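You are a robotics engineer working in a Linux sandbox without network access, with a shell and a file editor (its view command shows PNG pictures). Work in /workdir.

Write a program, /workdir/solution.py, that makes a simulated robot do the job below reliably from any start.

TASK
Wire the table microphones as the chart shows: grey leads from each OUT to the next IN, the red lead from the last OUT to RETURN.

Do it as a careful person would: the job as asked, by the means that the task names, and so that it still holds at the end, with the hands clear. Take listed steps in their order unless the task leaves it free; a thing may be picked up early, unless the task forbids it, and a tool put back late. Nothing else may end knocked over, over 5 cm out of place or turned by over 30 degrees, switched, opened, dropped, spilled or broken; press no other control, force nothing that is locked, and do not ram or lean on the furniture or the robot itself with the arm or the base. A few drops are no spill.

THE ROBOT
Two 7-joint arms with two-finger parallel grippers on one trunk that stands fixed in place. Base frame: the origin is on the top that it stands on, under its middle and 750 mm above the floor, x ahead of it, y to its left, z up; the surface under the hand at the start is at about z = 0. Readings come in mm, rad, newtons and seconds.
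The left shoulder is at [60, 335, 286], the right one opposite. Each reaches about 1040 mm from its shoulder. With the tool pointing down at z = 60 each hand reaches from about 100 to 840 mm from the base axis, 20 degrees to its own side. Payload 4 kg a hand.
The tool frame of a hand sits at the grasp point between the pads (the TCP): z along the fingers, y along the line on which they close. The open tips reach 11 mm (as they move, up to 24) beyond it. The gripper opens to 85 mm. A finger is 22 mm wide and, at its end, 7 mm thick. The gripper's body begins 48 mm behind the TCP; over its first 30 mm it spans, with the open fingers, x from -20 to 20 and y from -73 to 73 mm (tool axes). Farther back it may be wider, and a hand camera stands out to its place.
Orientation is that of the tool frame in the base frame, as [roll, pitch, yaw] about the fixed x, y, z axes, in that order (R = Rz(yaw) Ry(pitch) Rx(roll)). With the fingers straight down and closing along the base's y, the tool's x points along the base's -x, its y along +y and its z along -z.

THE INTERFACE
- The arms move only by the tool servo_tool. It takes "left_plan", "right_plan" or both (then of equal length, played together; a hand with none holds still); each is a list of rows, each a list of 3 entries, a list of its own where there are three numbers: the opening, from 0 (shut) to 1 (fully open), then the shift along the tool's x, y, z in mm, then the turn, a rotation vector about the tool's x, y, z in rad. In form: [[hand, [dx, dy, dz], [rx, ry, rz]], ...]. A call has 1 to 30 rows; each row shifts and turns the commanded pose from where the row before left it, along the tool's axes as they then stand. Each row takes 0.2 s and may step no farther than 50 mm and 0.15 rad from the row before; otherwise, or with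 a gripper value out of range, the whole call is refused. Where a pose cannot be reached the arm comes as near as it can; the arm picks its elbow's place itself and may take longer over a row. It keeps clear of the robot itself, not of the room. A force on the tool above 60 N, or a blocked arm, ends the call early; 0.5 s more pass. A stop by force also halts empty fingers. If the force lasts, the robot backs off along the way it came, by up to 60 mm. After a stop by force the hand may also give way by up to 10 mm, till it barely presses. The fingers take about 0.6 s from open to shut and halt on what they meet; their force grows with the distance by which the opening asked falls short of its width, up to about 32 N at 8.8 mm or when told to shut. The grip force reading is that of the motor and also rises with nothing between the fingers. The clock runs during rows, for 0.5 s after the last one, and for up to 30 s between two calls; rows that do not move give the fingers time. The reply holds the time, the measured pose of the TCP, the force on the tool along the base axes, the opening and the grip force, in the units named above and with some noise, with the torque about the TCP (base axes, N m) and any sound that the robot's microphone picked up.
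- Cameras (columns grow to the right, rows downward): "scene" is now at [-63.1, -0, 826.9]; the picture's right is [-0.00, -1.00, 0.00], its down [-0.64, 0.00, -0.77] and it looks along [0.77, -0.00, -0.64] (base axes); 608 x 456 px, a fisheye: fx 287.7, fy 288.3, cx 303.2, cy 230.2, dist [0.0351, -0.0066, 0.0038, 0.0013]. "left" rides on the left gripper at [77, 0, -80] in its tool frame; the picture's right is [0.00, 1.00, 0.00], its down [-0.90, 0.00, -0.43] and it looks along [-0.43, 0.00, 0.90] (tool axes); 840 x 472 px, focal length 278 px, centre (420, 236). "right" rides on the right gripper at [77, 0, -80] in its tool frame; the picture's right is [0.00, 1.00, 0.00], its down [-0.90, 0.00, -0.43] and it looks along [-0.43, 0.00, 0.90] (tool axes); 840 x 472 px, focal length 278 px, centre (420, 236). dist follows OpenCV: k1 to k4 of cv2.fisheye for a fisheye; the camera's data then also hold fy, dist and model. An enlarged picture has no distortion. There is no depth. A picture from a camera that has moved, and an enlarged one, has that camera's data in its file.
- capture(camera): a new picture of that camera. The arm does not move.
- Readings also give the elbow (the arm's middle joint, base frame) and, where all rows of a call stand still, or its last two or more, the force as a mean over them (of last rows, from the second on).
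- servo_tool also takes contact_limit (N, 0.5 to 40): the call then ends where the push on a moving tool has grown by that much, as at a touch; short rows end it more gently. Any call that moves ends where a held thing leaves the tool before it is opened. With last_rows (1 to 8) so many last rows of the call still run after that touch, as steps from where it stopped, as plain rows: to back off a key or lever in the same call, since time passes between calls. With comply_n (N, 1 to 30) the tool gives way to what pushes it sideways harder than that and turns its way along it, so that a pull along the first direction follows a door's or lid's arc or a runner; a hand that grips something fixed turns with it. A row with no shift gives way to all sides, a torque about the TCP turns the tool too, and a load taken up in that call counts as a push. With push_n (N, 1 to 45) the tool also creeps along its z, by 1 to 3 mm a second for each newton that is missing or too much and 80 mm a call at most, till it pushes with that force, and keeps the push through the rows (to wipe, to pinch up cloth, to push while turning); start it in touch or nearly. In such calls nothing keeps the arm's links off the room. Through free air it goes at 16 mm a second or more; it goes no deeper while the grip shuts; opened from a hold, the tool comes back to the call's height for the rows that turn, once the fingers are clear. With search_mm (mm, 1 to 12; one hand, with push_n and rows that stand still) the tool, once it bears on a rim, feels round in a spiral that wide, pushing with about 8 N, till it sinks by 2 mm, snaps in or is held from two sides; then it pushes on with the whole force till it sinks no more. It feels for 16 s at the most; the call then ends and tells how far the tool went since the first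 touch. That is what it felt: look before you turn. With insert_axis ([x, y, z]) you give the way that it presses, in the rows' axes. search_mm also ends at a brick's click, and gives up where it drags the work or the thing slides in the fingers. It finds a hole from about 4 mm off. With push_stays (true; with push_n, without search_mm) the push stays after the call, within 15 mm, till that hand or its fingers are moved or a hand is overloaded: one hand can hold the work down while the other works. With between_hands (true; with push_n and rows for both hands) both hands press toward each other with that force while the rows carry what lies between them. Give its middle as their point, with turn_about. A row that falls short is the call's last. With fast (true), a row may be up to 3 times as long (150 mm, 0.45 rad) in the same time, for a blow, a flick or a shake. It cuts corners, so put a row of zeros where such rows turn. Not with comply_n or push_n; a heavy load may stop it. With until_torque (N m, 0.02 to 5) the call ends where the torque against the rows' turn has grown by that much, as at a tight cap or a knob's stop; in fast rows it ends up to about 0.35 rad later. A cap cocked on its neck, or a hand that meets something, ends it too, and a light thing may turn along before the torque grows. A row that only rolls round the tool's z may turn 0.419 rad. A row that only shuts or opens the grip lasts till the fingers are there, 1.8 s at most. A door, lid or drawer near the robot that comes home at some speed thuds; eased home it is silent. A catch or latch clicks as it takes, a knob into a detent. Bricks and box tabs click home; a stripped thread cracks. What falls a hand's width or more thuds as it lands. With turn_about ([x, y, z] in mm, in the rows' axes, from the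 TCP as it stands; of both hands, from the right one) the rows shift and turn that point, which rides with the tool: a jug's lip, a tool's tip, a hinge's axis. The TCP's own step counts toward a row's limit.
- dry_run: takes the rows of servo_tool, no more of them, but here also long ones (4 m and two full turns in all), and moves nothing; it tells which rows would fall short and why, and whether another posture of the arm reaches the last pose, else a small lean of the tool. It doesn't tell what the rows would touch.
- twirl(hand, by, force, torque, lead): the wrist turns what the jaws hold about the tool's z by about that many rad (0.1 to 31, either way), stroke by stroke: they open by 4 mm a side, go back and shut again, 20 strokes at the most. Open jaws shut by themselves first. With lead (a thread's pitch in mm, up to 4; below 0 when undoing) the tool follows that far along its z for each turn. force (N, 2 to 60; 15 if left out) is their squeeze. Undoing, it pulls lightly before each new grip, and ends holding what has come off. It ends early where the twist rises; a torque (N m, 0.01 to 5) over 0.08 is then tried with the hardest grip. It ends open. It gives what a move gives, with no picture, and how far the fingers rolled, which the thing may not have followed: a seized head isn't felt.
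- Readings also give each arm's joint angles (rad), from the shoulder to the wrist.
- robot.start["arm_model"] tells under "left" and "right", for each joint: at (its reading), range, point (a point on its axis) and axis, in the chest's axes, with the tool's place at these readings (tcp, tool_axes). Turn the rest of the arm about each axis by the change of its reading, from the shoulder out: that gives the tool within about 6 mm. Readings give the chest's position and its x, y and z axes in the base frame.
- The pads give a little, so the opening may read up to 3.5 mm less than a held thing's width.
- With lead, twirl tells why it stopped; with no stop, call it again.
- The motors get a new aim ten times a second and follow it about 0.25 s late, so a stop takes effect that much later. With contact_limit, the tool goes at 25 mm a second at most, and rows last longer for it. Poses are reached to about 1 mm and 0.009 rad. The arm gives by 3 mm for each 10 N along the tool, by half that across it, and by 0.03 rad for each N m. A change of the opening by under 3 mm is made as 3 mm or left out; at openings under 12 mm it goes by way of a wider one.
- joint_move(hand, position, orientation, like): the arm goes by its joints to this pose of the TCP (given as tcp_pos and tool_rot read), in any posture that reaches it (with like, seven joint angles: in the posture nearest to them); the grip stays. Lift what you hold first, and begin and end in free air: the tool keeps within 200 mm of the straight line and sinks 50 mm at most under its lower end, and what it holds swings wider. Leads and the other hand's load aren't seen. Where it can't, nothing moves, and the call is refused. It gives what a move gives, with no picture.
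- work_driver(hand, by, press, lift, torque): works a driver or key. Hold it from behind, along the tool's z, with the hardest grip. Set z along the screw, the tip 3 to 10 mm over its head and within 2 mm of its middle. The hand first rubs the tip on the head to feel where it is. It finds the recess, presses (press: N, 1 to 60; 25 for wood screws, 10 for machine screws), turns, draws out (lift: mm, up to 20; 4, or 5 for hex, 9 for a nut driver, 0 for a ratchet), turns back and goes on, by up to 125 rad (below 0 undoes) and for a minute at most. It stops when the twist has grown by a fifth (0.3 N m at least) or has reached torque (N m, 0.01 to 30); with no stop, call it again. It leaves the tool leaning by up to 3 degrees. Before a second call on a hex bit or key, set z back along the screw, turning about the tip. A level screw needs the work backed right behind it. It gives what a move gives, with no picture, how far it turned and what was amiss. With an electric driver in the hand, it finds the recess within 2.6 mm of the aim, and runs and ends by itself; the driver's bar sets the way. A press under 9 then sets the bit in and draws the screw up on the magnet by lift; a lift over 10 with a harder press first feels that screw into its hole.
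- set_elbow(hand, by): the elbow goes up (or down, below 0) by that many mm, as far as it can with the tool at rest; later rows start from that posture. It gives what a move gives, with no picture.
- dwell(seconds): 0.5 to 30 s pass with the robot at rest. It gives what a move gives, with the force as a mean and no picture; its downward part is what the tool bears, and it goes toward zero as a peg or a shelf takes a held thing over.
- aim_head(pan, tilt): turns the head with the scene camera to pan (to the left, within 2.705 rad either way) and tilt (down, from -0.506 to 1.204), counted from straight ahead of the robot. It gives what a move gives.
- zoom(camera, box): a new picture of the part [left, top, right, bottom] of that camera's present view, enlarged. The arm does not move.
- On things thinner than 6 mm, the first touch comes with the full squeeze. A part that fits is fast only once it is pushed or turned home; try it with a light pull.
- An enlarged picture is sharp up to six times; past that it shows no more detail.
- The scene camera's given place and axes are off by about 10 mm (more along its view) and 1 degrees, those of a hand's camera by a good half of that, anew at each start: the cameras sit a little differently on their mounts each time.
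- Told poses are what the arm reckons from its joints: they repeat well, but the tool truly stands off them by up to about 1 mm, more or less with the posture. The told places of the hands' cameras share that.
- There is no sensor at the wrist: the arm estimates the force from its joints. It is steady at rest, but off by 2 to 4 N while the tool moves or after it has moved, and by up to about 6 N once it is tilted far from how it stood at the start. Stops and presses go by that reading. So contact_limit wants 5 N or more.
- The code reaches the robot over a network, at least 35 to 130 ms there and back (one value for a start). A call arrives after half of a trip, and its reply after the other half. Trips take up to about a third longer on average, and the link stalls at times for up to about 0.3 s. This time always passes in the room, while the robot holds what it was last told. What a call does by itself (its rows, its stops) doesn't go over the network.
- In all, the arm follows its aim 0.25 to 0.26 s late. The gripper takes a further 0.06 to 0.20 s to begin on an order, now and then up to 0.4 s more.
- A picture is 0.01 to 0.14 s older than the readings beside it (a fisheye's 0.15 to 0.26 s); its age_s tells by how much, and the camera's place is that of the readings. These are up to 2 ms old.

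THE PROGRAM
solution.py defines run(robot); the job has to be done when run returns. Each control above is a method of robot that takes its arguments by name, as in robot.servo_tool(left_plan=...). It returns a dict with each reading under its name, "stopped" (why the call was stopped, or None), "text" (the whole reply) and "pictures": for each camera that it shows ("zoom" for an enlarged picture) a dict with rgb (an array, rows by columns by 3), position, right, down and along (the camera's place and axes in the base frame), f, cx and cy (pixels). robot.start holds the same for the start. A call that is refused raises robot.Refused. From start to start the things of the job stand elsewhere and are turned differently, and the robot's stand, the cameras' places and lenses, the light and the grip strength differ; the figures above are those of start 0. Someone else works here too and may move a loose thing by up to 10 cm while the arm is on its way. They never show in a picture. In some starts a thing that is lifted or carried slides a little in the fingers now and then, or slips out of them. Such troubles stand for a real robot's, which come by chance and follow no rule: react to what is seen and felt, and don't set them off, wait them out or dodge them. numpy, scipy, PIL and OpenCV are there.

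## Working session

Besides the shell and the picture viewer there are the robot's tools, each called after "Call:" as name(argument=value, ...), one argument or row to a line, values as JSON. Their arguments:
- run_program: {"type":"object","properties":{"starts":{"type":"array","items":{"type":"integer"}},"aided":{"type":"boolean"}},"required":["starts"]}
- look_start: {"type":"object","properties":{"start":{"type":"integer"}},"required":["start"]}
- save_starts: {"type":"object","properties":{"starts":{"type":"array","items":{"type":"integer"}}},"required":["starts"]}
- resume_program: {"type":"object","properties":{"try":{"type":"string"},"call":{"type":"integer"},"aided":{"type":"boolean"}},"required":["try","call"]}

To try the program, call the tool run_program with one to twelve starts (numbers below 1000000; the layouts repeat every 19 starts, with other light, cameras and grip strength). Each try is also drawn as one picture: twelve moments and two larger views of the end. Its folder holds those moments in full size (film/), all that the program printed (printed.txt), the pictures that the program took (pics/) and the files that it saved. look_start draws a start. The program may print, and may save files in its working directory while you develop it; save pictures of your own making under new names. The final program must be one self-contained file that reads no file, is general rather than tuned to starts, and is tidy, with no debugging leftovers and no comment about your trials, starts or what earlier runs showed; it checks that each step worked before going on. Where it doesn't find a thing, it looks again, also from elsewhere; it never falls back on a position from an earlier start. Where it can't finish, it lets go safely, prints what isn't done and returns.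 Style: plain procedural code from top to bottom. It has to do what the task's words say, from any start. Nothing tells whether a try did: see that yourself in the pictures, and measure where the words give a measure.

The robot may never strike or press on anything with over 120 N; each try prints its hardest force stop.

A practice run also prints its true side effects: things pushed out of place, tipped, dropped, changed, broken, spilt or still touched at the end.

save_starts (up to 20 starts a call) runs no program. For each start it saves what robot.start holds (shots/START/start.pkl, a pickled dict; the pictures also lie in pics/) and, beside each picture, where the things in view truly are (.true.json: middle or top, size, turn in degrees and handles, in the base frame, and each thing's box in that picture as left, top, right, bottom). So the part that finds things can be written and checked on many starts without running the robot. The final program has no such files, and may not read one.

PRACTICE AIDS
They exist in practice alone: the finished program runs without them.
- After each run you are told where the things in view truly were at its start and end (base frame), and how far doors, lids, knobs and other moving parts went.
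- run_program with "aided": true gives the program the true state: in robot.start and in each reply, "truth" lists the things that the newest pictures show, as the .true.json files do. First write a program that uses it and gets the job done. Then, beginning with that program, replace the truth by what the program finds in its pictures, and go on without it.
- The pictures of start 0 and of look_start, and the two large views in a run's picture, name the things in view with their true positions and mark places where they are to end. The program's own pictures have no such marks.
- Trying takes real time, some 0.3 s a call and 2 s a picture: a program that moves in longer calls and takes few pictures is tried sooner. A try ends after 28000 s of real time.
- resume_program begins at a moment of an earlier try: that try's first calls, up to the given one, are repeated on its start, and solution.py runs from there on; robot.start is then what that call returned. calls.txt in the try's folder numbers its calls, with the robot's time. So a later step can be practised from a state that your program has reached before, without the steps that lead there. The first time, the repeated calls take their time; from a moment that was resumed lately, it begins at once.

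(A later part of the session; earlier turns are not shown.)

View /workdir/shots/2/pics/000_right.png

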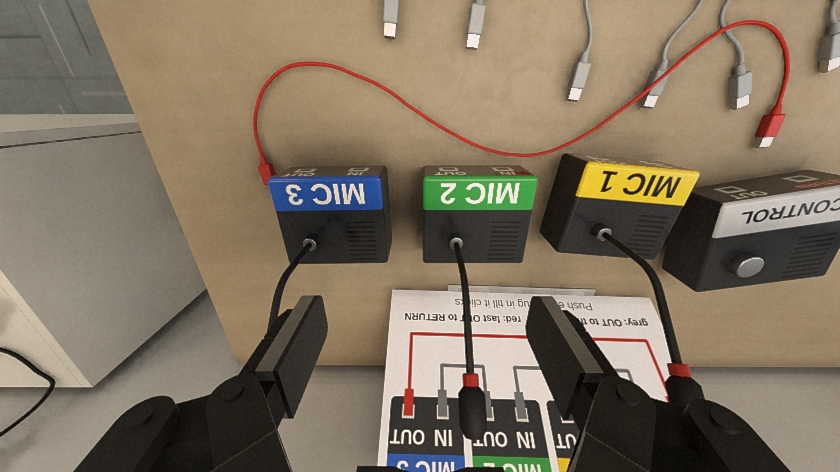

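View /workdir/shots/2/pics/000_left.png

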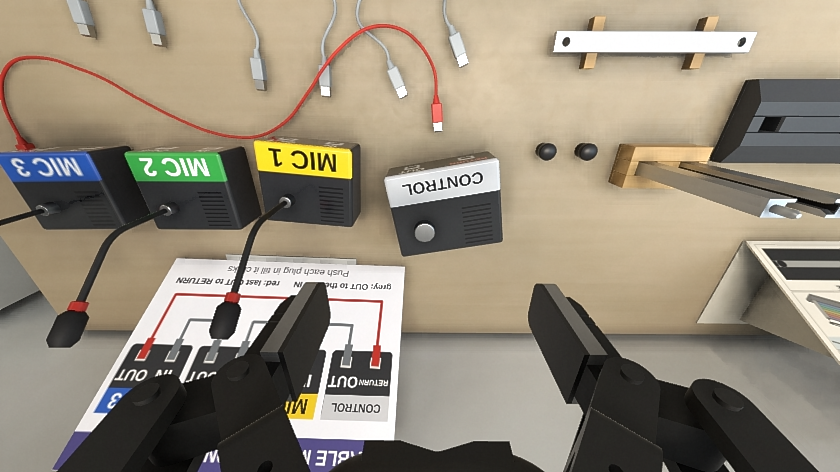

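```bash
cd /workdir; mkdir -p dev; cat > dev/base.py <<'E'
import numpy as np, cv2, pickle
from scipy.spatial.transform import Rotation as Rot

S = {}

def note(reply):
    S['last'] = reply
    return reply

def pose(hand):
    r = S['last']
    return np.array(r[hand + '_tcp_pos'], float), Rot.from_euler('xyz', r[hand + '_tool_rot']).as_matrix()

def tool_axes(heading, lean=0.0):
    f = np.array([np.cos(heading), np.sin(heading), 0.0])
    z = np.array([0, 0, -1.0]) * np.cos(lean) + f * np.sin(lean)
    x = -f * np.cos(lean) + np.array([0, 0, -1.0]) * np.sin(lean)
    return np.column_stack([x, np.cross(z, x), z])

def rows_to(p0, R0, p1, R1, grip, step=45.0, turn=0.14):
    rv = Rot.from_matrix(R0.T @ R1).as_rotvec()
    n = int(max(1, np.ceil(np.linalg.norm(p1 - p0) / step), np.ceil(np.linalg.norm(rv) / turn)))
    rows = []
    for i in range(n):
        R = R0 @ Rot.from_rotvec(rv * i / n).as_matrix()
        rows.append([grip, (R.T @ (p1 - p0) / n).tolist(), (rv / n).tolist()])
    return rows

def move(robot, hand, p, R, grip, step=45.0, **kw):
    p0, R0 = pose(hand)
    rows = rows_to(p0, R0, np.array(p, float), R, grip, step)
    for i in range(0, len(rows), 30):
        r = note(robot.servo_tool(**{hand + '_plan': rows[i:i + 30]}, **kw))
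        if r['stopped']:
            break
    return r

def show(tag, hand):
    r = S['last']
    print(tag, r['time_s'], r['stopped'], r[hand+'_tcp_pos'], r[hand+'_tool_rot'], 'F', r[hand+'_contact_force'], 'T', r[hand+'_ft_torque'], 'w', r[hand+'_grip_width'], r[hand+'_gripper_force'], 'q', r[hand+'_joint angles'])
E
cat > dev/e1.py <<'E'
def run(robot):
    import os
    print(os.getcwd(), os.listdir('.'))
    note(robot.start)
    print(robot.start.get('truth'))
    R = tool_axes(-np.pi/2, 0.0)
    r = note(robot.joint_move(hand='left', position=[450, 120, 250], orientation=Rot.from_matrix(R).as_euler('xyz').tolist()))
    print(r['text']); print(r.keys())
    r = robot.capture(camera='left'); print(r['text']); print(r.keys(), r['pictures'].keys())
    r = move(robot, 'left', [470, 0, 70], tool_axes(-np.pi/2, 0.3), 1.0)
    print(r['text']); print(r.keys(), r['pictures'].keys())
    r = robot.capture(camera='left')
    r = robot.zoom(camera='left', box=[280, 130, 560, 290]); print(r['text']); print({k:(v if k!='rgb' else v.shape) for k,v in r['pictures']['zoom'].items()})
    r = robot.zoom(camera='left', box=[420, 150, 560, 290]); print(r['text']); print({k:(v if k!='rgb' else v.shape) for k,v in r['pictures']['zoom'].items()})
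    r = move(robot, 'left', [650, 0, 70], tool_axes(-np.pi/2, 0.3), 1.0)
    r = robot.capture(camera='left')
    r = robot.zoom(camera='left', box=[280, 130, 560, 290])
    r = move(robot, 'left', [591, 0, 50], tool_axes(-np.pi/2, 0.0), 1.0)
    r = robot.capture(camera='left')
    r = robot.zoom(camera='left', box=[320, 130, 520, 290])
    r = move(robot, 'left', [591, 0, 150], tool_axes(-np.pi/2, 0.0), 1.0)
    r = robot.zoom(camera='scene', box=[340, 220, 520, 410]); print(r['text']); print({k:(v if k!='rgb' else v.shape) for k,v in r['pictures']['zoom'].items()})
E
cat dev/base.py dev/e1.py > solution.py
```

```text
(no output)
```

Call:
run_program(
  starts=[0],
  aided=true,
)

```text
start 0: the program ran to its end; ended at 20 s after 14 calls; force stops 0; side effects: none; picture: runs/003_start0/film.png
truly, at the start (base frame, mm): short grey lead middle [541.0, 98.0, 3.0]; grey plug middle [591.0, 24.0, 7.0], turned -176.0 degrees; grey plug middle [501.0, 18.0, 7.0], turned -176.0 degrees; short grey lead middle [387.0, 139.0, 3.0]; grey plug middle [466.0, 96.0, 7.0], turned -149.0 degrees; grey plug middle [389.0, 49.0, 7.0], turned -149.0 degrees; short grey lead middle [200.0, 137.0, 3.0]; grey plug middle [243.0, 61.0, 7.0], turned -178.0 degrees; grey plug middle [153.0, 58.0, 7.0], turned -178.0 degrees; long red lead middle [459.0, 207.0, 2.0]; red plug middle [754.0, 43.0, 7.0], turned 172.0 degrees; red plug middle [130.0, 131.0, 7.0], turned 172.0 degrees; green table microphone middle [296.0, -133.0, 126.0], turned 179.0 degrees; yellow table microphone middle [467.0, -134.0, 126.0], turned 172.0 degrees; wiring chart middle [376.0, -333.0, 133.0], turned 179.0 degrees; blue table microphone middle [138.0, -127.0, 126.0],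 turned 173.0 degrees
truly, at the end (base frame, mm): short grey lead middle [541.0, 98.0, 3.0]; grey plug middle [591.0, 24.0, 7.0], turned -176.0 degrees; grey plug middle [501.0, 18.0, 7.0], turned -176.0 degrees; short grey lead middle [387.0, 139.0, 3.0]; grey plug middle [466.0, 96.0, 7.0], turned -149.0 degrees; grey plug middle [389.0, 49.0, 7.0], turned -149.0 degrees; short grey lead middle [200.0, 137.0, 3.0]; grey plug middle [243.0, 61.0, 7.0], turned -178.0 degrees; grey plug middle [153.0, 58.0, 7.0], turned -178.0 degrees; long red lead middle [459.0, 207.0, 2.0]; red plug middle [754.0, 43.0, 7.0], turned 172.0 degrees; red plug middle [130.0, 131.0, 7.0], turned 172.0 degrees; yellow table microphone middle [467.0, -134.0, 126.0], turned 172.0 degrees; control unit middle [671.0, -149.0, 39.0], turned -170.0 degrees; black knob middle [825.0, -60.0, 13.0], turned 0.0 degrees; green table microphone middle [296.0, -133.0, 126.0], turned 179.0 degrees
rot', 'right_contact_force', 'right_ft_torque', 'right_grip_width', 'right_gripper_force', 'right_joint angles', 'right_elbow', 'chest position', 'chest axes', 'head pan, tilt', 'truth', 'pictures'])
taken
dict_keys(['stopped', 'text', 'taken', 'truth', 'pictures']) dict_keys(['left'])
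time_s: 15.0
left_tcp_pos: [471.2, -0.1, 70.1]
left_tool_rot: [3.138, 0.298, 1.571]
left_contact_force: [0.2, 2.4, -1.4]
left_ft_torque: [-0.4, -0.08, 0.09]
left_grip_width: 85.3
left_gripper_force: 0.1
left_joint angles: [0.845, 0.744, 0.499, 1.752, -0.913, 0.784, -1.367]
left_elbow: [255.0, 118.9, 593.1]
right_tcp_pos: [361.8, -101.8, 354.2]
right_tool_rot: [-3.141, 0.0, -3.142]
right_contact_force: [-0.1, 0.0, -0.3]
right_ft_torque: [0.01, -0.03, 0.01]
right_grip_width: 85.3
right_gripper_force: 0.1
right_joint angles: [0.36, 0.176, -0.346, 1.524, 0.059, 1.452, 2.435]
right_elbow: [129.2, -310.1, 700.2]
left joints allow a turn about the tool's z of: [6.109, -1.92]
chest position: [-0.0, 0.0, 285.6]
chest axes: [[1.0, 0.0, 0.0], [0.0, 1.0, 0.0], [0.0, 0.0, 1.0]]
head pan, tilt: [0.0, 0.693]
dict_keys(['stopped', 'text', 'time_s', 'left_tcp_pos', 'left_tool_rot', 'left_contact_force', 'left_ft_torque', 'left_grip_width', 'left_gripper_force', 'left_joint angles', 'left_elbow', 'right_tcp_pos', 'right_tool_rot', 'right_contact_force', 'right_ft_torque', 'right_grip_width', 'right_gripper_force', 'right_joint angles', 'right_elbow', "left joints allow a turn about the tool's z of", 'chest position', 'chest axes', 'head pan, tilt', 'truth', 'pictures']) dict_keys([])
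2.95 times; it has an f, cx and cy of its own
{'position': array([471.8,  96.9, 124.4]), 'right': array([1.    , 0.0011, 0.0024]), 'down': array([-7.000e-04, -7.343e-01,  6.788e-01]), 'along': array([ 0.0026, -0.6788, -0.7343]), 'f': 819.6, 'cx': 420.0, 'cy': 312.7, 'age_s': 0.097, 'rgb': (472, 840, 3)}
3.37 times; it has an f, cx and cy of its own
{'position': array([471.7,  97. , 124.3]), 'right': array([1.    , 0.0013, 0.0026]), 'down': array([-7.000e-04, -7.340e-01,  6.791e-01]), 'along': array([ 0.0029, -0.6791, -0.734 ]), 'f': 936.7, 'cx': 184.0, 'cy': 289.9, 'age_s': 0.087, 'rgb': (472, 840, 3)}
2.23 times; it has an f, cx and cy of its own
{'position': array([-63.1,  -0. , 826.9]), 'right': array([-8.e-04, -1.e+00,  0.e+00]), 'down': array([-6.391e-01,  5.000e-04, -7.691e-01]), 'along': array([ 7.691e-01, -6.000e-04, -6.391e-01]), 'f': 641.3, 'cx': -82.7, 'cy': 31.9, 'age_s': 0.165, 'rgb': (608, 608, 3)}
```

```bash
cd /workdir; ls -R runs/003_start0; head -c 600 runs/003_start0/printed.txt; cat runs/003_start0/calls.txt
```

```text
runs/003_start0:
calls.txt
film
film.png
pics
printed.txt
solution.py

runs/003_start0/film:
00_0s.png
01_0s.png
02_13s.png
03_13s.png
04_13s.png
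05_13s.png
06_18s.png
07_18s.png
08_18s.png
09_18s.png
10_20s.png
11_20s.png

runs/003_start0/pics:
000_left.json
000_left.png
000_right.json
000_right.png
000_scene.json
000_scene.png
003_left.json
003_left.png
005_left.json
005_left.png
006_zoom.json
006_zoom.png
007_zoom.json
007_zoom.png
009_left.json
009_left.png
010_zoom.json
010_zoom.png
012_left.json
012_left.png
013_zoom.json
013_zoom.png
016_zoom.json
016_zoom.png
/workdir/runs/003_start0 ['.link', 'solution.py', 'printed.txt', 'pics']
[{'name': 'short grey lead', 'centre': [541.0, 98.0, 3.0], 'corners': [[594.0, 120.0, 2.0], [486.0, 110.0, 2.0], [500.0, 40.0, 7.0], [589.0, 47.0, 7.0]], 'top_z': 7.0}, {'name': 'grey plug', 'centre': [591.0, 24.0, 7.0], 'size': [15.0, 13.0, 49.0], 'yaw': -176.0, 'tilt': 90, 'foot_top_z': [0.0, 13.0]}, {'name': 'grey plug', 'centre': [501.0, 18.0, 7.0], 'size': [15.0, 13.0, 49.0], 'yaw': -176.0, 'tilt': 90, 'foot_top_z': [0.0, 13.0]}, {'name': 'short grey lead', 'centre': [387.0, 139.0, 3.0], 'corners': [[425.0, 182.0, 2.1 13.3 s joint_move
2 13.4 s capture
3 15.0 s servo_tool
4 15.1 s capture
5 15.1 s zoom
6 15.2 s zoom
7 16.6 s servo_tool
8 16.7 s capture
9 16.8 s zoom
10 18.1 s servo_tool
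11 18.2 s capture
12 18.3 s zoom
13 19.5 s servo_tool
14 19.6 s zoom
```

View /workdir/runs/003_start0/pics/005_left.png

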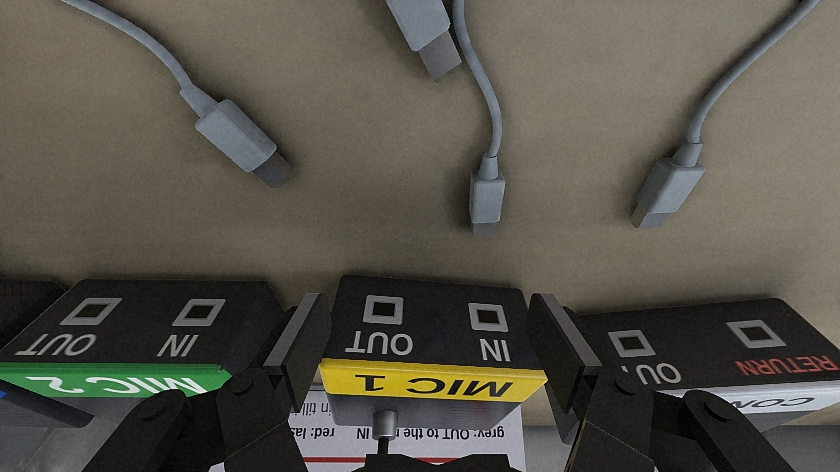

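View /workdir/runs/003_start0/pics/006_zoom.png

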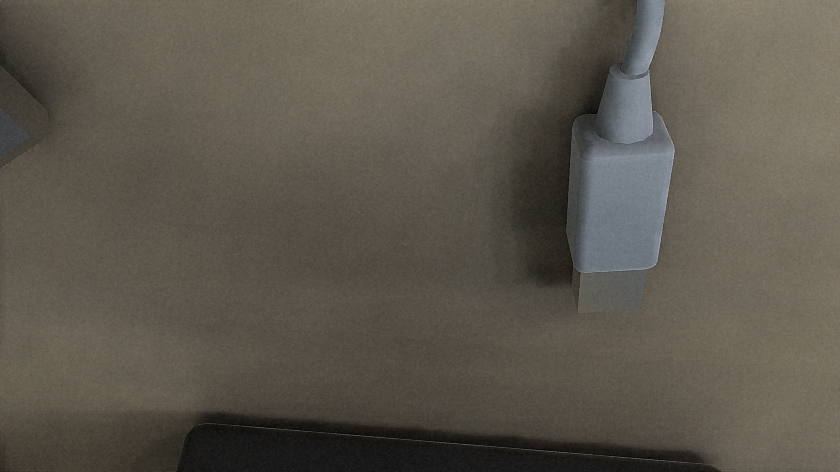

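View /workdir/runs/003_start0/pics/010_zoom.png

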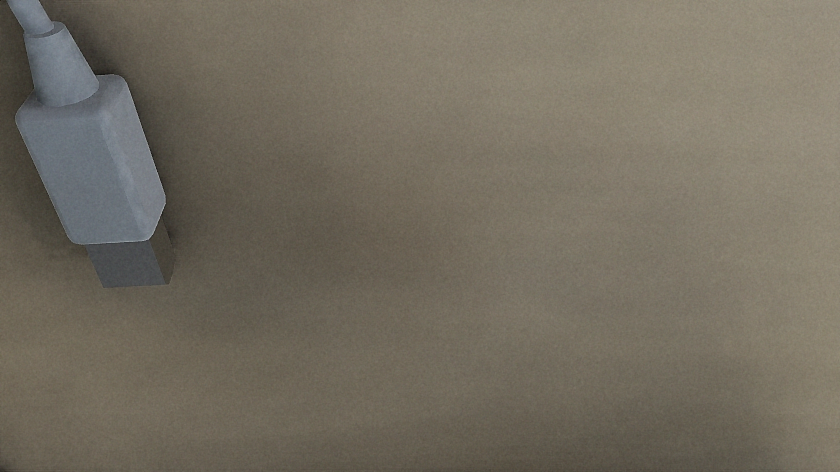

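View /workdir/runs/003_start0/pics/013_zoom.png

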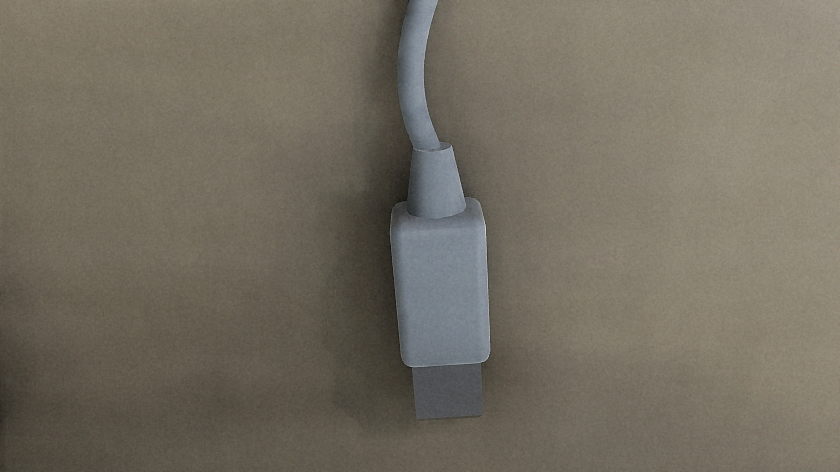

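View /workdir/runs/003_start0/pics/016_zoom.png

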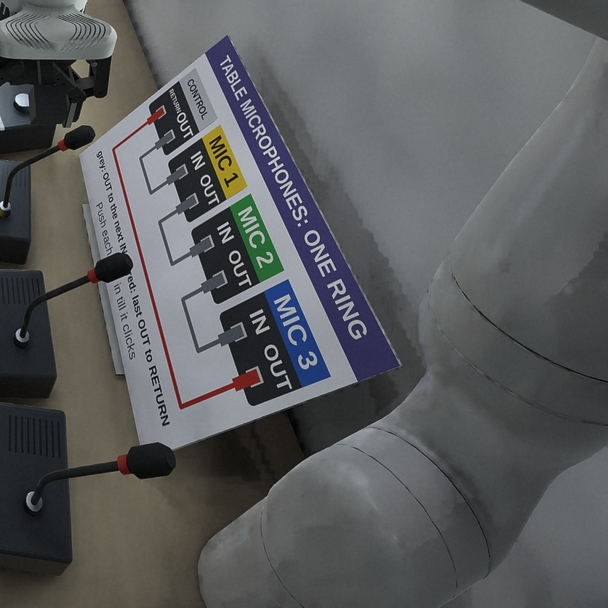

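View /workdir/runs/003_start0/film.png

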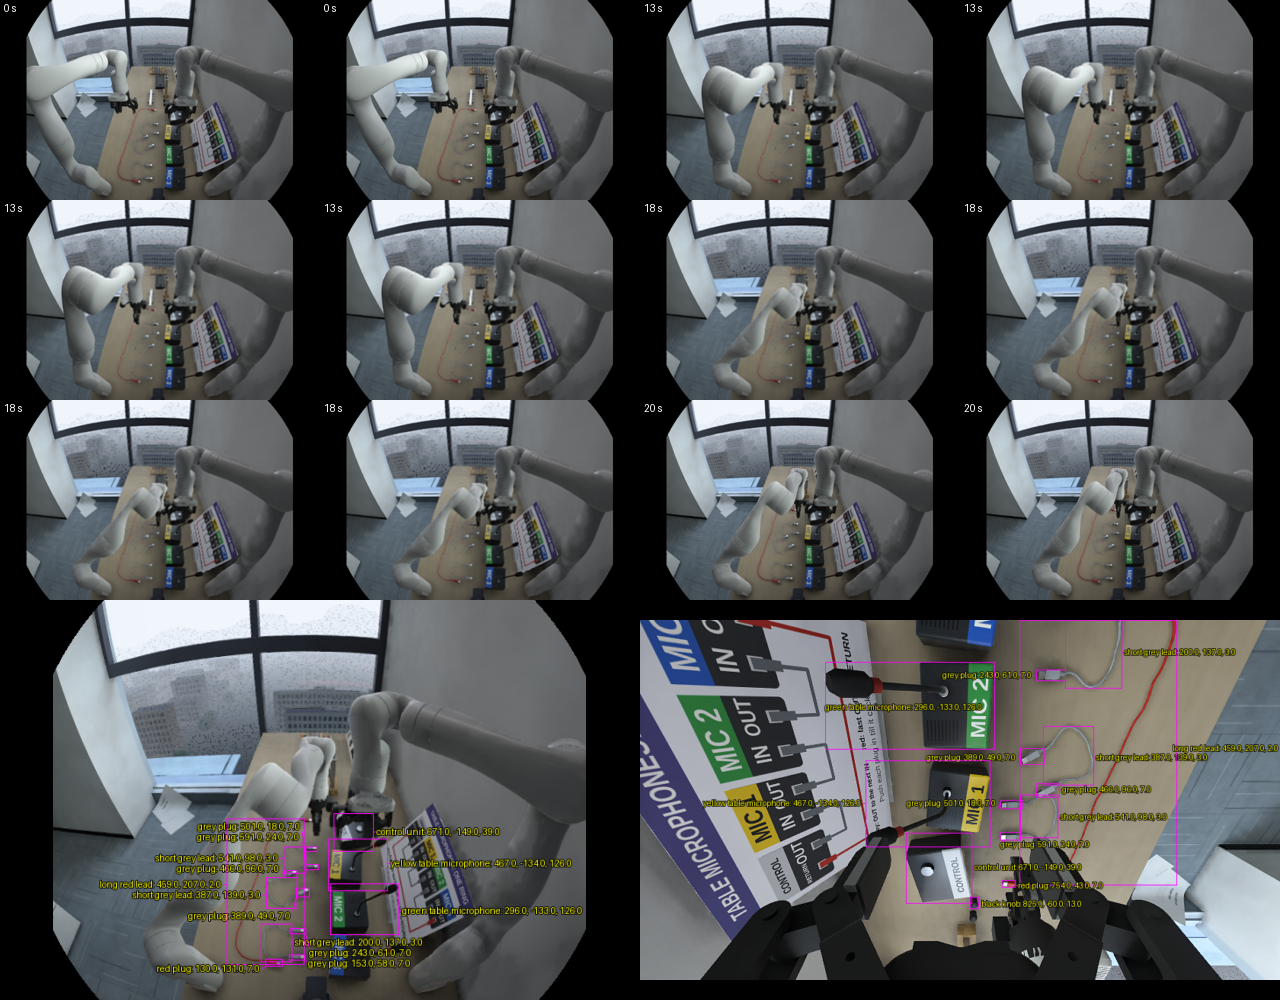

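```bash
cd /workdir; cat >> dev/base.py <<'E'

import json
LOG = []
def shot(robot, hand, box=None, tag=''):
    if box is None:
        pic = robot.capture(camera=hand)['pictures'][hand]
    else:
        pic = robot.zoom(camera=hand, box=[float(v) for v in box])['pictures']['zoom']
    p, R = pose(hand)
    LOG.append(dict(pic=pic, p=p, R=R, hand=hand, tag=tag, w=S['last'][hand + '_grip_width']))
    return pic

def save():
    pickle.dump(LOG, open('log.pkl', 'wb'))

CAM_P = np.array([77.0, 0, -80.0])
CAM_R = np.array([[0, 1, 0], [-0.9026, 0, -0.4305], [-0.4305, 0, 0.9026]])
def pix_of(hand, X):
    p, R = pose(hand)
    c = CAM_R @ (R.T @ (np.array(X, float) - p) - CAM_P)
    return 420 + 277.8 * c[0] / c[2], 236 + 277.8 * c[1] / c[2], c[2]

def zoom_at(robot, hand, X, width, tag=''):
    u, v, d = pix_of(hand, X)
    w = min(840, max(140, 277.8 * width / d)); h = w * 472 / 840
    l = np.clip(u - w / 2, 0, 840 - w); t = np.clip(v - h / 2, 0, 472 - h)
    return shot(robot, hand, [l, t, l + w, t + h], tag)
E
cat > dev/e2.py <<'E'
def run(robot):
    note(robot.start)
    R = tool_axes(-np.pi/2, 0.0)
    r = note(robot.joint_move(hand='left', position=[450, 120, 250], orientation=Rot.from_matrix(R).as_euler('xyz').tolist()))
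    T = np.array([475, -75, 28.0])
    for dh, lean, dist, z in [(0, 0.9, 80, 90), (0, 0.5, 70, 70), (0.6, 0.6, 80, 80), (-0.6, 0.6, 80, 80), (0.0, 0.1, 70, 70), (0.5, 0.2, 80, 70), (-0.5, 0.2, 80, 70), (0, 0.8, 150, 100)]:
        h = -np.pi/2 + dh
        p = T - dist * np.array([np.cos(h), np.sin(h), 0]); p[2] = z
        move(robot, 'left', p, tool_axes(h, lean), 1.0); show('v', 'left')
        shot(robot, 'left', tag='full')
        zoom_at(robot, 'left', T, 150, 'mic1')
    T = np.array([660, -85, 28.0])
    for dh, lean, dist, z in [(0, 0.7, 80, 90), (0.5, 0.4, 80, 70)]:
        h = -np.pi/2 + dh
        p = T - dist * np.array([np.cos(h), np.sin(h), 0]); p[2] = z
        move(robot, 'left', p, tool_axes(h, lean), 1.0); show('v', 'left')
        zoom_at(robot, 'left', T, 180, 'ctl')
    T = np.array([591, 24, 7.0])
    for dh, lean, dist, z in [(0, 0.0, -40, 50), (1.2, 0.4, 10, 50), (0.6, 0.3, 10, 50), (-1.0, 0.3, 10, 50)]:
        h = -np.pi/2 + dh
        p = T - dist * np.array([np.cos(h), np.sin(h), 0]); p[2] = z
        move(robot, 'left', p, tool_axes(h, lean), 1.0); show('v', 'left')
        zoom_at(robot, 'left', T, 90, 'plug')
    move(robot, 'left', [620, 130, 60], tool_axes(-np.pi/2, 0), 1.0)
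    for g in [1.0, 0.7, 0.4, 0.18, 0.0]:
        note(robot.servo_tool(left_plan=[[g, [0,0,0], [0,0,0]]]*3)); show('g', 'left')
        shot(robot, 'left', [250, 230, 590, 421], 'fingers')
    move(robot, 'left', [400, 120, 150], tool_axes(-np.pi/2, 0), 0.4)
    save()
    p0, R0 = pose('left')
    for P, lean in [([58, 58, 12], 0), ([58, 58, 12], 0.3), ([88, 53, 12], 0), ([107, 34, 12], 0), ([102, -35, 28], 0), ([102, -35, 28], 0.3), ([160, -35, 28], 0), ([820, 62, 12], 0), ([780, -39, 12], 0)]:
        R1 = tool_axes(-np.pi/2, lean)
        P = np.array(P, float)
        rows = rows_to(p0, R0, P + [0, 0, 100], R1, 0.4, 100) + rows_to(P + [0, 0, 100], R1, P, R1, 0.4, 25)
        r = robot.dry_run(left_plan=rows)
        print(P, lean, len(rows), r['text'], list(r.keys()))
E
cat dev/base.py dev/e2.py > solution.py
```

```text
(no output)
```

Call:
run_program(
  starts=[0],
)

```text
start 0: the program ran to its end; ended at 55 s after 58 calls; force stops 0; side effects: none; picture: runs/004_start0/film.png
truly, at the start (base frame, mm): short grey lead middle [541.0, 98.0, 3.0]; grey plug middle [591.0, 24.0, 7.0], turned -176.0 degrees; grey plug middle [501.0, 18.0, 7.0], turned -176.0 degrees; short grey lead middle [387.0, 139.0, 3.0]; grey plug middle [466.0, 96.0, 7.0], turned -149.0 degrees; grey plug middle [389.0, 49.0, 7.0], turned -149.0 degrees; short grey lead middle [200.0, 137.0, 3.0]; grey plug middle [243.0, 61.0, 7.0], turned -178.0 degrees; grey plug middle [153.0, 58.0, 7.0], turned -178.0 degrees; long red lead middle [459.0, 207.0, 2.0]; red plug middle [754.0, 43.0, 7.0], turned 172.0 degrees; red plug middle [130.0, 131.0, 7.0], turned 172.0 degrees; green table microphone middle [296.0, -133.0, 126.0], turned 179.0 degrees; yellow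 table microphone middle [467.0, -134.0, 126.0], turned 172.0 degrees; wiring chart middle [376.0, -333.0, 133.0], turned 179.0 degrees; blue table microphone middle [138.0, -127.0, 126.0], turned 173.0 degrees
truly, at the end (base frame, mm): short grey lead middle [541.0, 98.0, 3.0]; grey plug middle [591.0, 24.0, 7.0], turned -176.0 degrees; grey plug middle [501.0, 18.0, 7.0], turned -176.0 degrees; short grey lead middle [387.0, 139.0, 3.0]; grey plug middle [466.0, 96.0, 7.0], turned -149.0 degrees; grey plug middle [389.0, 49.0, 7.0], turned -149.0 degrees; short grey lead middle [200.0, 137.0, 3.0]; grey plug middle [243.0, 61.0, 7.0], turned -178.0 degrees; grey plug middle [153.0, 58.0, 7.0], turned -178.0 degrees; long red lead middle [459.0, 207.0, 2.0]; red plug middle [754.0, 43.0, 7.0], turned 172.0 degrees; red plug middle [130.0, 131.0, 7.0], turned 172.0 degrees; yellow table microphone middle [467.0, -134.0, 126.0], turned 172.0 degrees; green table microphone middle [296.0, -133.0, 126.0], turned 179.0 degrees; wiring chart middle [376.0, -333.0, 133.0], turned 179.0 degrees; blue table microphone middle [138.0, -127.0, 126.0], turned 173.0 degrees
81, 0.642, 1.253, -0.593, 1.1, -1.524]
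g 47.5 None [620.5, 129.4, 59.8] [-3.136, 0.0, 1.569] F [0.3, 1.9, -1.7] T [-0.43, 0.04, 0.03] w 59.2 0.1 q [0.651, 0.981, 0.642, 1.253, -0.593, 1.1, -1.524]
g 49.0 None [620.3, 129.3, 59.7] [-3.136, 0.0, 1.569] F [0.4, 1.9, -1.7] T [-0.41, 0.06, 0.04] w 34.4 0.0 q [0.651, 0.981, 0.642, 1.253, -0.593, 1.1, -1.524]
g 50.7 None [620.3, 129.3, 59.7] [-3.136, 0.0, 1.569] F [0.3, 1.8, -1.7] T [-0.41, 0.04, 0.02] w 15.3 0.0 q [0.651, 0.981, 0.642, 1.253, -0.595, 1.1, -1.524]
g 52.1 None [620.3, 129.3, 59.6] [-3.136, 0.0, 1.569] F [0.3, 1.9, -1.7] T [-0.42, 0.04, 0.03] w 0.0 23.3 q [0.651, 0.981, 0.642, 1.253, -0.595, 1.1, -1.524]
[58. 58. 12.] 0 8 left hand would fall short: row 8 (row 8: the arm would meet the robot's body; short by 18.0 mm and 0.0 rad; no clear posture reaches the last pose from here; it does with the tool turned by [0.0, 0.524, 0.0] rad about the base axes) ['stopped', 'text', 'left hand would fall short', 'pictures']
[58. 58. 12.] 0.3 8 left hand would fall short: row 4, 5, 6, 7, 8 (row 4: joint 4, 7 at its end (1 is at the shoulder); short by 62.0 mm and 0.052 rad; no clear posture reaches the last pose from here; it does with the tool turned by [0.0, 0.506, -0.157] rad about the base axes) ['stopped', 'text', 'left hand would fall short', 'pictures']
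[88. 53. 12.] 0 8 every row is in reach ['stopped', 'text', 'every row is in reach', 'pictures']
[107.  34.  12.] 0 8 every row is in reach ['stopped', 'text', 'every row is in reach', 'pictures']
[102. -35.  28.] 0 8 every row is in reach ['stopped', 'text', 'every row is in reach', 'pictures']
[102. -35.  28.] 0.3 8 every row is in reach ['stopped', 'text', 'every row is in reach', 'pictures']
[160. -35.  28.] 0 7 every row is in reach ['stopped', 'text', 'every row is in reach', 'pictures']
[820.  62.  12.] 0 9 left hand would fall short: row 5, 6, 7, 8, 9 (row 5: joint 4 at its end (1 is at the shoulder); short by 86.0 mm and 0.0 rad; no clear posture reaches the last pose from here; it does with the tool turned by [0.0, -0.524, 0.0] rad about the base axes) ['stopped', 'text', 'left hand would fall short', 'pictures']
[780. -39.  12.] 0 9 left hand would fall short: row 4, 5, 6, 7, 8, 9 (row 4: joint 4 at its end (1 is at the shoulder); short by 5.0 mm and 0.0 rad; no clear posture reaches the last pose from here; it does with the tool turned by [0.0, -0.524, 0.0] rad about the base axes) ['stopped', 'text', 'left hand would fall short', 'pictures']
```

```bash
cd /workdir; cat runs/004_start0/printed.txt | cut -c1-200 | head -16; python3 -c "
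import pickle,cv2,numpy as np
L=pickle.load(open('runs/004_start0/log.pkl','rb'))
def sheet(name,ims,c=2):
    ims=[i[:,:,::-1] for i in ims]
    while len(ims)%c: ims.append(np.zeros_like(ims[0]))
    cv2.imwrite(name,np.vstack([np.hstack(ims[i:i+c]) for i in range(0,len(ims),c)]))
sheet('pics/a.png',[l['pic']['rgb'] for l in L if l['tag'] in('mic1',)][:4]+[l['pic']['rgb'] for l in L if l['tag'] in('ctl',)])
sheet('pics/b.png',[l['pic']['rgb'] for l in L if l['tag'] in('plug',)]+[l['pic']['rgb'] for l in L if l['tag'] in('fingers',)][::3])
print([l['pic']['rgb'].shape for l in L])
"
```

```text
v 15.3 None [474.8, 4.8, 90.2] [-3.133, 0.899, 1.576] F [1.4, 3.0, -0.4] T [-0.47, 0.08, 0.01] w 85.3 0.1 q [0.134, 0.82, -0.089, 1.939, -1.412, 0.827, -0.515]
v 16.8 None [475.3, -5.6, 70.3] [3.133, 0.497, 1.566] F [0.2, 1.9, -1.3] T [-0.36, 0.11, 0.13] w 85.3 0.0 q [0.593, 0.726, 0.255, 1.834, -1.112, 0.7, -1.068]
v 18.9 None [429.2, -8.8, 79.9] [-3.14, 0.603, 2.173] F [0.5, 1.4, -1.2] T [-0.37, 0.11, -0.11] w 85.3 0.0 q [0.852, 0.607, 0.314, 2.241, -2.206, 0.454, -0.67]
v 21.8 None [520.9, -9.0, 79.4] [-3.136, 0.602, 0.97] F [-0.2, 0.2, -2.3] T [-0.32, 0.24, 0.21] w 85.3 0.1 q [0.461, 0.969, 0.251, 1.272, -0.82, 1.274, -0.866]
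v 23.7 None [474.5, -5.1, 69.5] [3.138, 0.103, 1.578] F [0.9, 2.1, -0.5] T [-0.32, 0.2, 0.08] w 85.3 0.1 q [1.009, 0.815, 0.637, 1.607, -0.709, 0.899, -1.66]
v 25.3 None [436.0, -4.5, 70.4] [-3.138, 0.199, 2.073] F [-0.1, 1.3, 0.9] T [-0.06, -0.01, 0.15] w 85.3 0.0 q [1.134, 0.733, 0.698, 1.852, -0.902, 0.705, -1.977]
v 27.7 None [513.7, -5.3, 70.1] [-3.137, 0.199, 1.067] F [0.1, 0.3, -1.9] T [-0.09, 0.16, 0.13] w 85.3 0.2 q [0.768, 0.867, 0.445, 1.407, -0.634, 1.031, -1.168]
v 29.7 None [474.8, 74.9, 100.0] [3.131, 0.801, 1.564] F [0.7, 2.4, -1.2] T [-0.46, -0.03, -0.02] w 85.3 0.0 q [0.202, 0.731, 0.18, 1.977, -1.314, 0.965, -0.545]
v 31.6 None [659.9, -5.4, 90.0] [-3.135, 0.698, 1.576] F [1.7, 1.3, 0.1] T [-0.22, 0.25, 0.02] w 85.3 0.1 q [0.346, 1.025, 0.267, 1.168, -1.075, 1.107, -1.203]
v 33.4 None [621.3, -14.5, 69.6] [3.141, 0.401, 2.068] F [0.8, 1.3, -0.9] T [-0.25, 0.25, 0.05] w 85.3 0.0 q [0.733, 0.908, 0.538, 1.438, -1.014, 0.784, -1.798]
v 35.0 None [592.3, -15.6, 49.7] [3.137, 0.0, 1.576] F [1.2, 1.8, -0.9] T [-0.11, 0.27, 0.3] w 85.3 0.1 q [0.845, 1.072, 0.646, 1.072, -0.609, 1.169, -1.812]
v 37.5 None [581.3, 28.0, 50.0] [-3.14, 0.393, 2.772] F [3.2, 2.4, -1.5] T [-0.37, 0.26, -0.17] w 85.3 0.1 q [1.016, 0.888, 0.747, 1.733, -1.138, 0.518, -2.395]
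v 39.2 None [584.9, 31.9, 50.1] [3.139, 0.306, 2.162] F [1.2, 2.2, -0.7] T [-0.35, 0.3, -0.05] w 85.3 0.0 q [0.789, 0.88, 0.6, 1.59, -0.995, 0.738, -1.848]
v 42.4 None [599.7, 29.3, 49.9] [-3.138, 0.298, 0.576] F [-0.3, 1.9, -1.1] T [-0.24, 0.06, 0.25] w 85.3 0.0 q [0.496, 1.121, 0.305, 0.874, -0.515, 1.395, -0.757]
g 46.0 None [620.5, 129.4, 59.8] [-3.136, 0.0, 1.569] F [0.4, 1.9, -1.5] T [-0.43, 0.05, 0.04] w 85.3 0.0 q [0.651, 0.981, 0.642, 1.253, -0.593, 1.1, -1.524]
g 47.5 None [620.5, 129.4, 59.8] [-3.136, 0.0, 1.569] F [0.3, 1.9, -1.7] T [-0.43, 0.04, 0.03] w 59.2 0.1 q [0.651, 0.981, 0.642, 1.253, -0.593, 1.1, -1.524]
[(472, 840, 3), (472, 840, 3), (472, 840, 3), (472, 840, 3), (472, 840, 3), (472, 840, 3), (472, 840, 3), (472, 840, 3), (472, 840, 3), (472, 840, 3), (472, 840, 3), (472, 840, 3), (472, 840, 3), (472, 840, 3), (472, 840, 3), (472, 840, 3), (472, 840, 3), (472, 840, 3), (472, 840, 3), (472, 840, 3), (472, 840, 3), (472, 840, 3), (472, 840, 3), (472, 840, 3), (472, 840, 3), (472, 840, 3), (472, 840, 3)]
```

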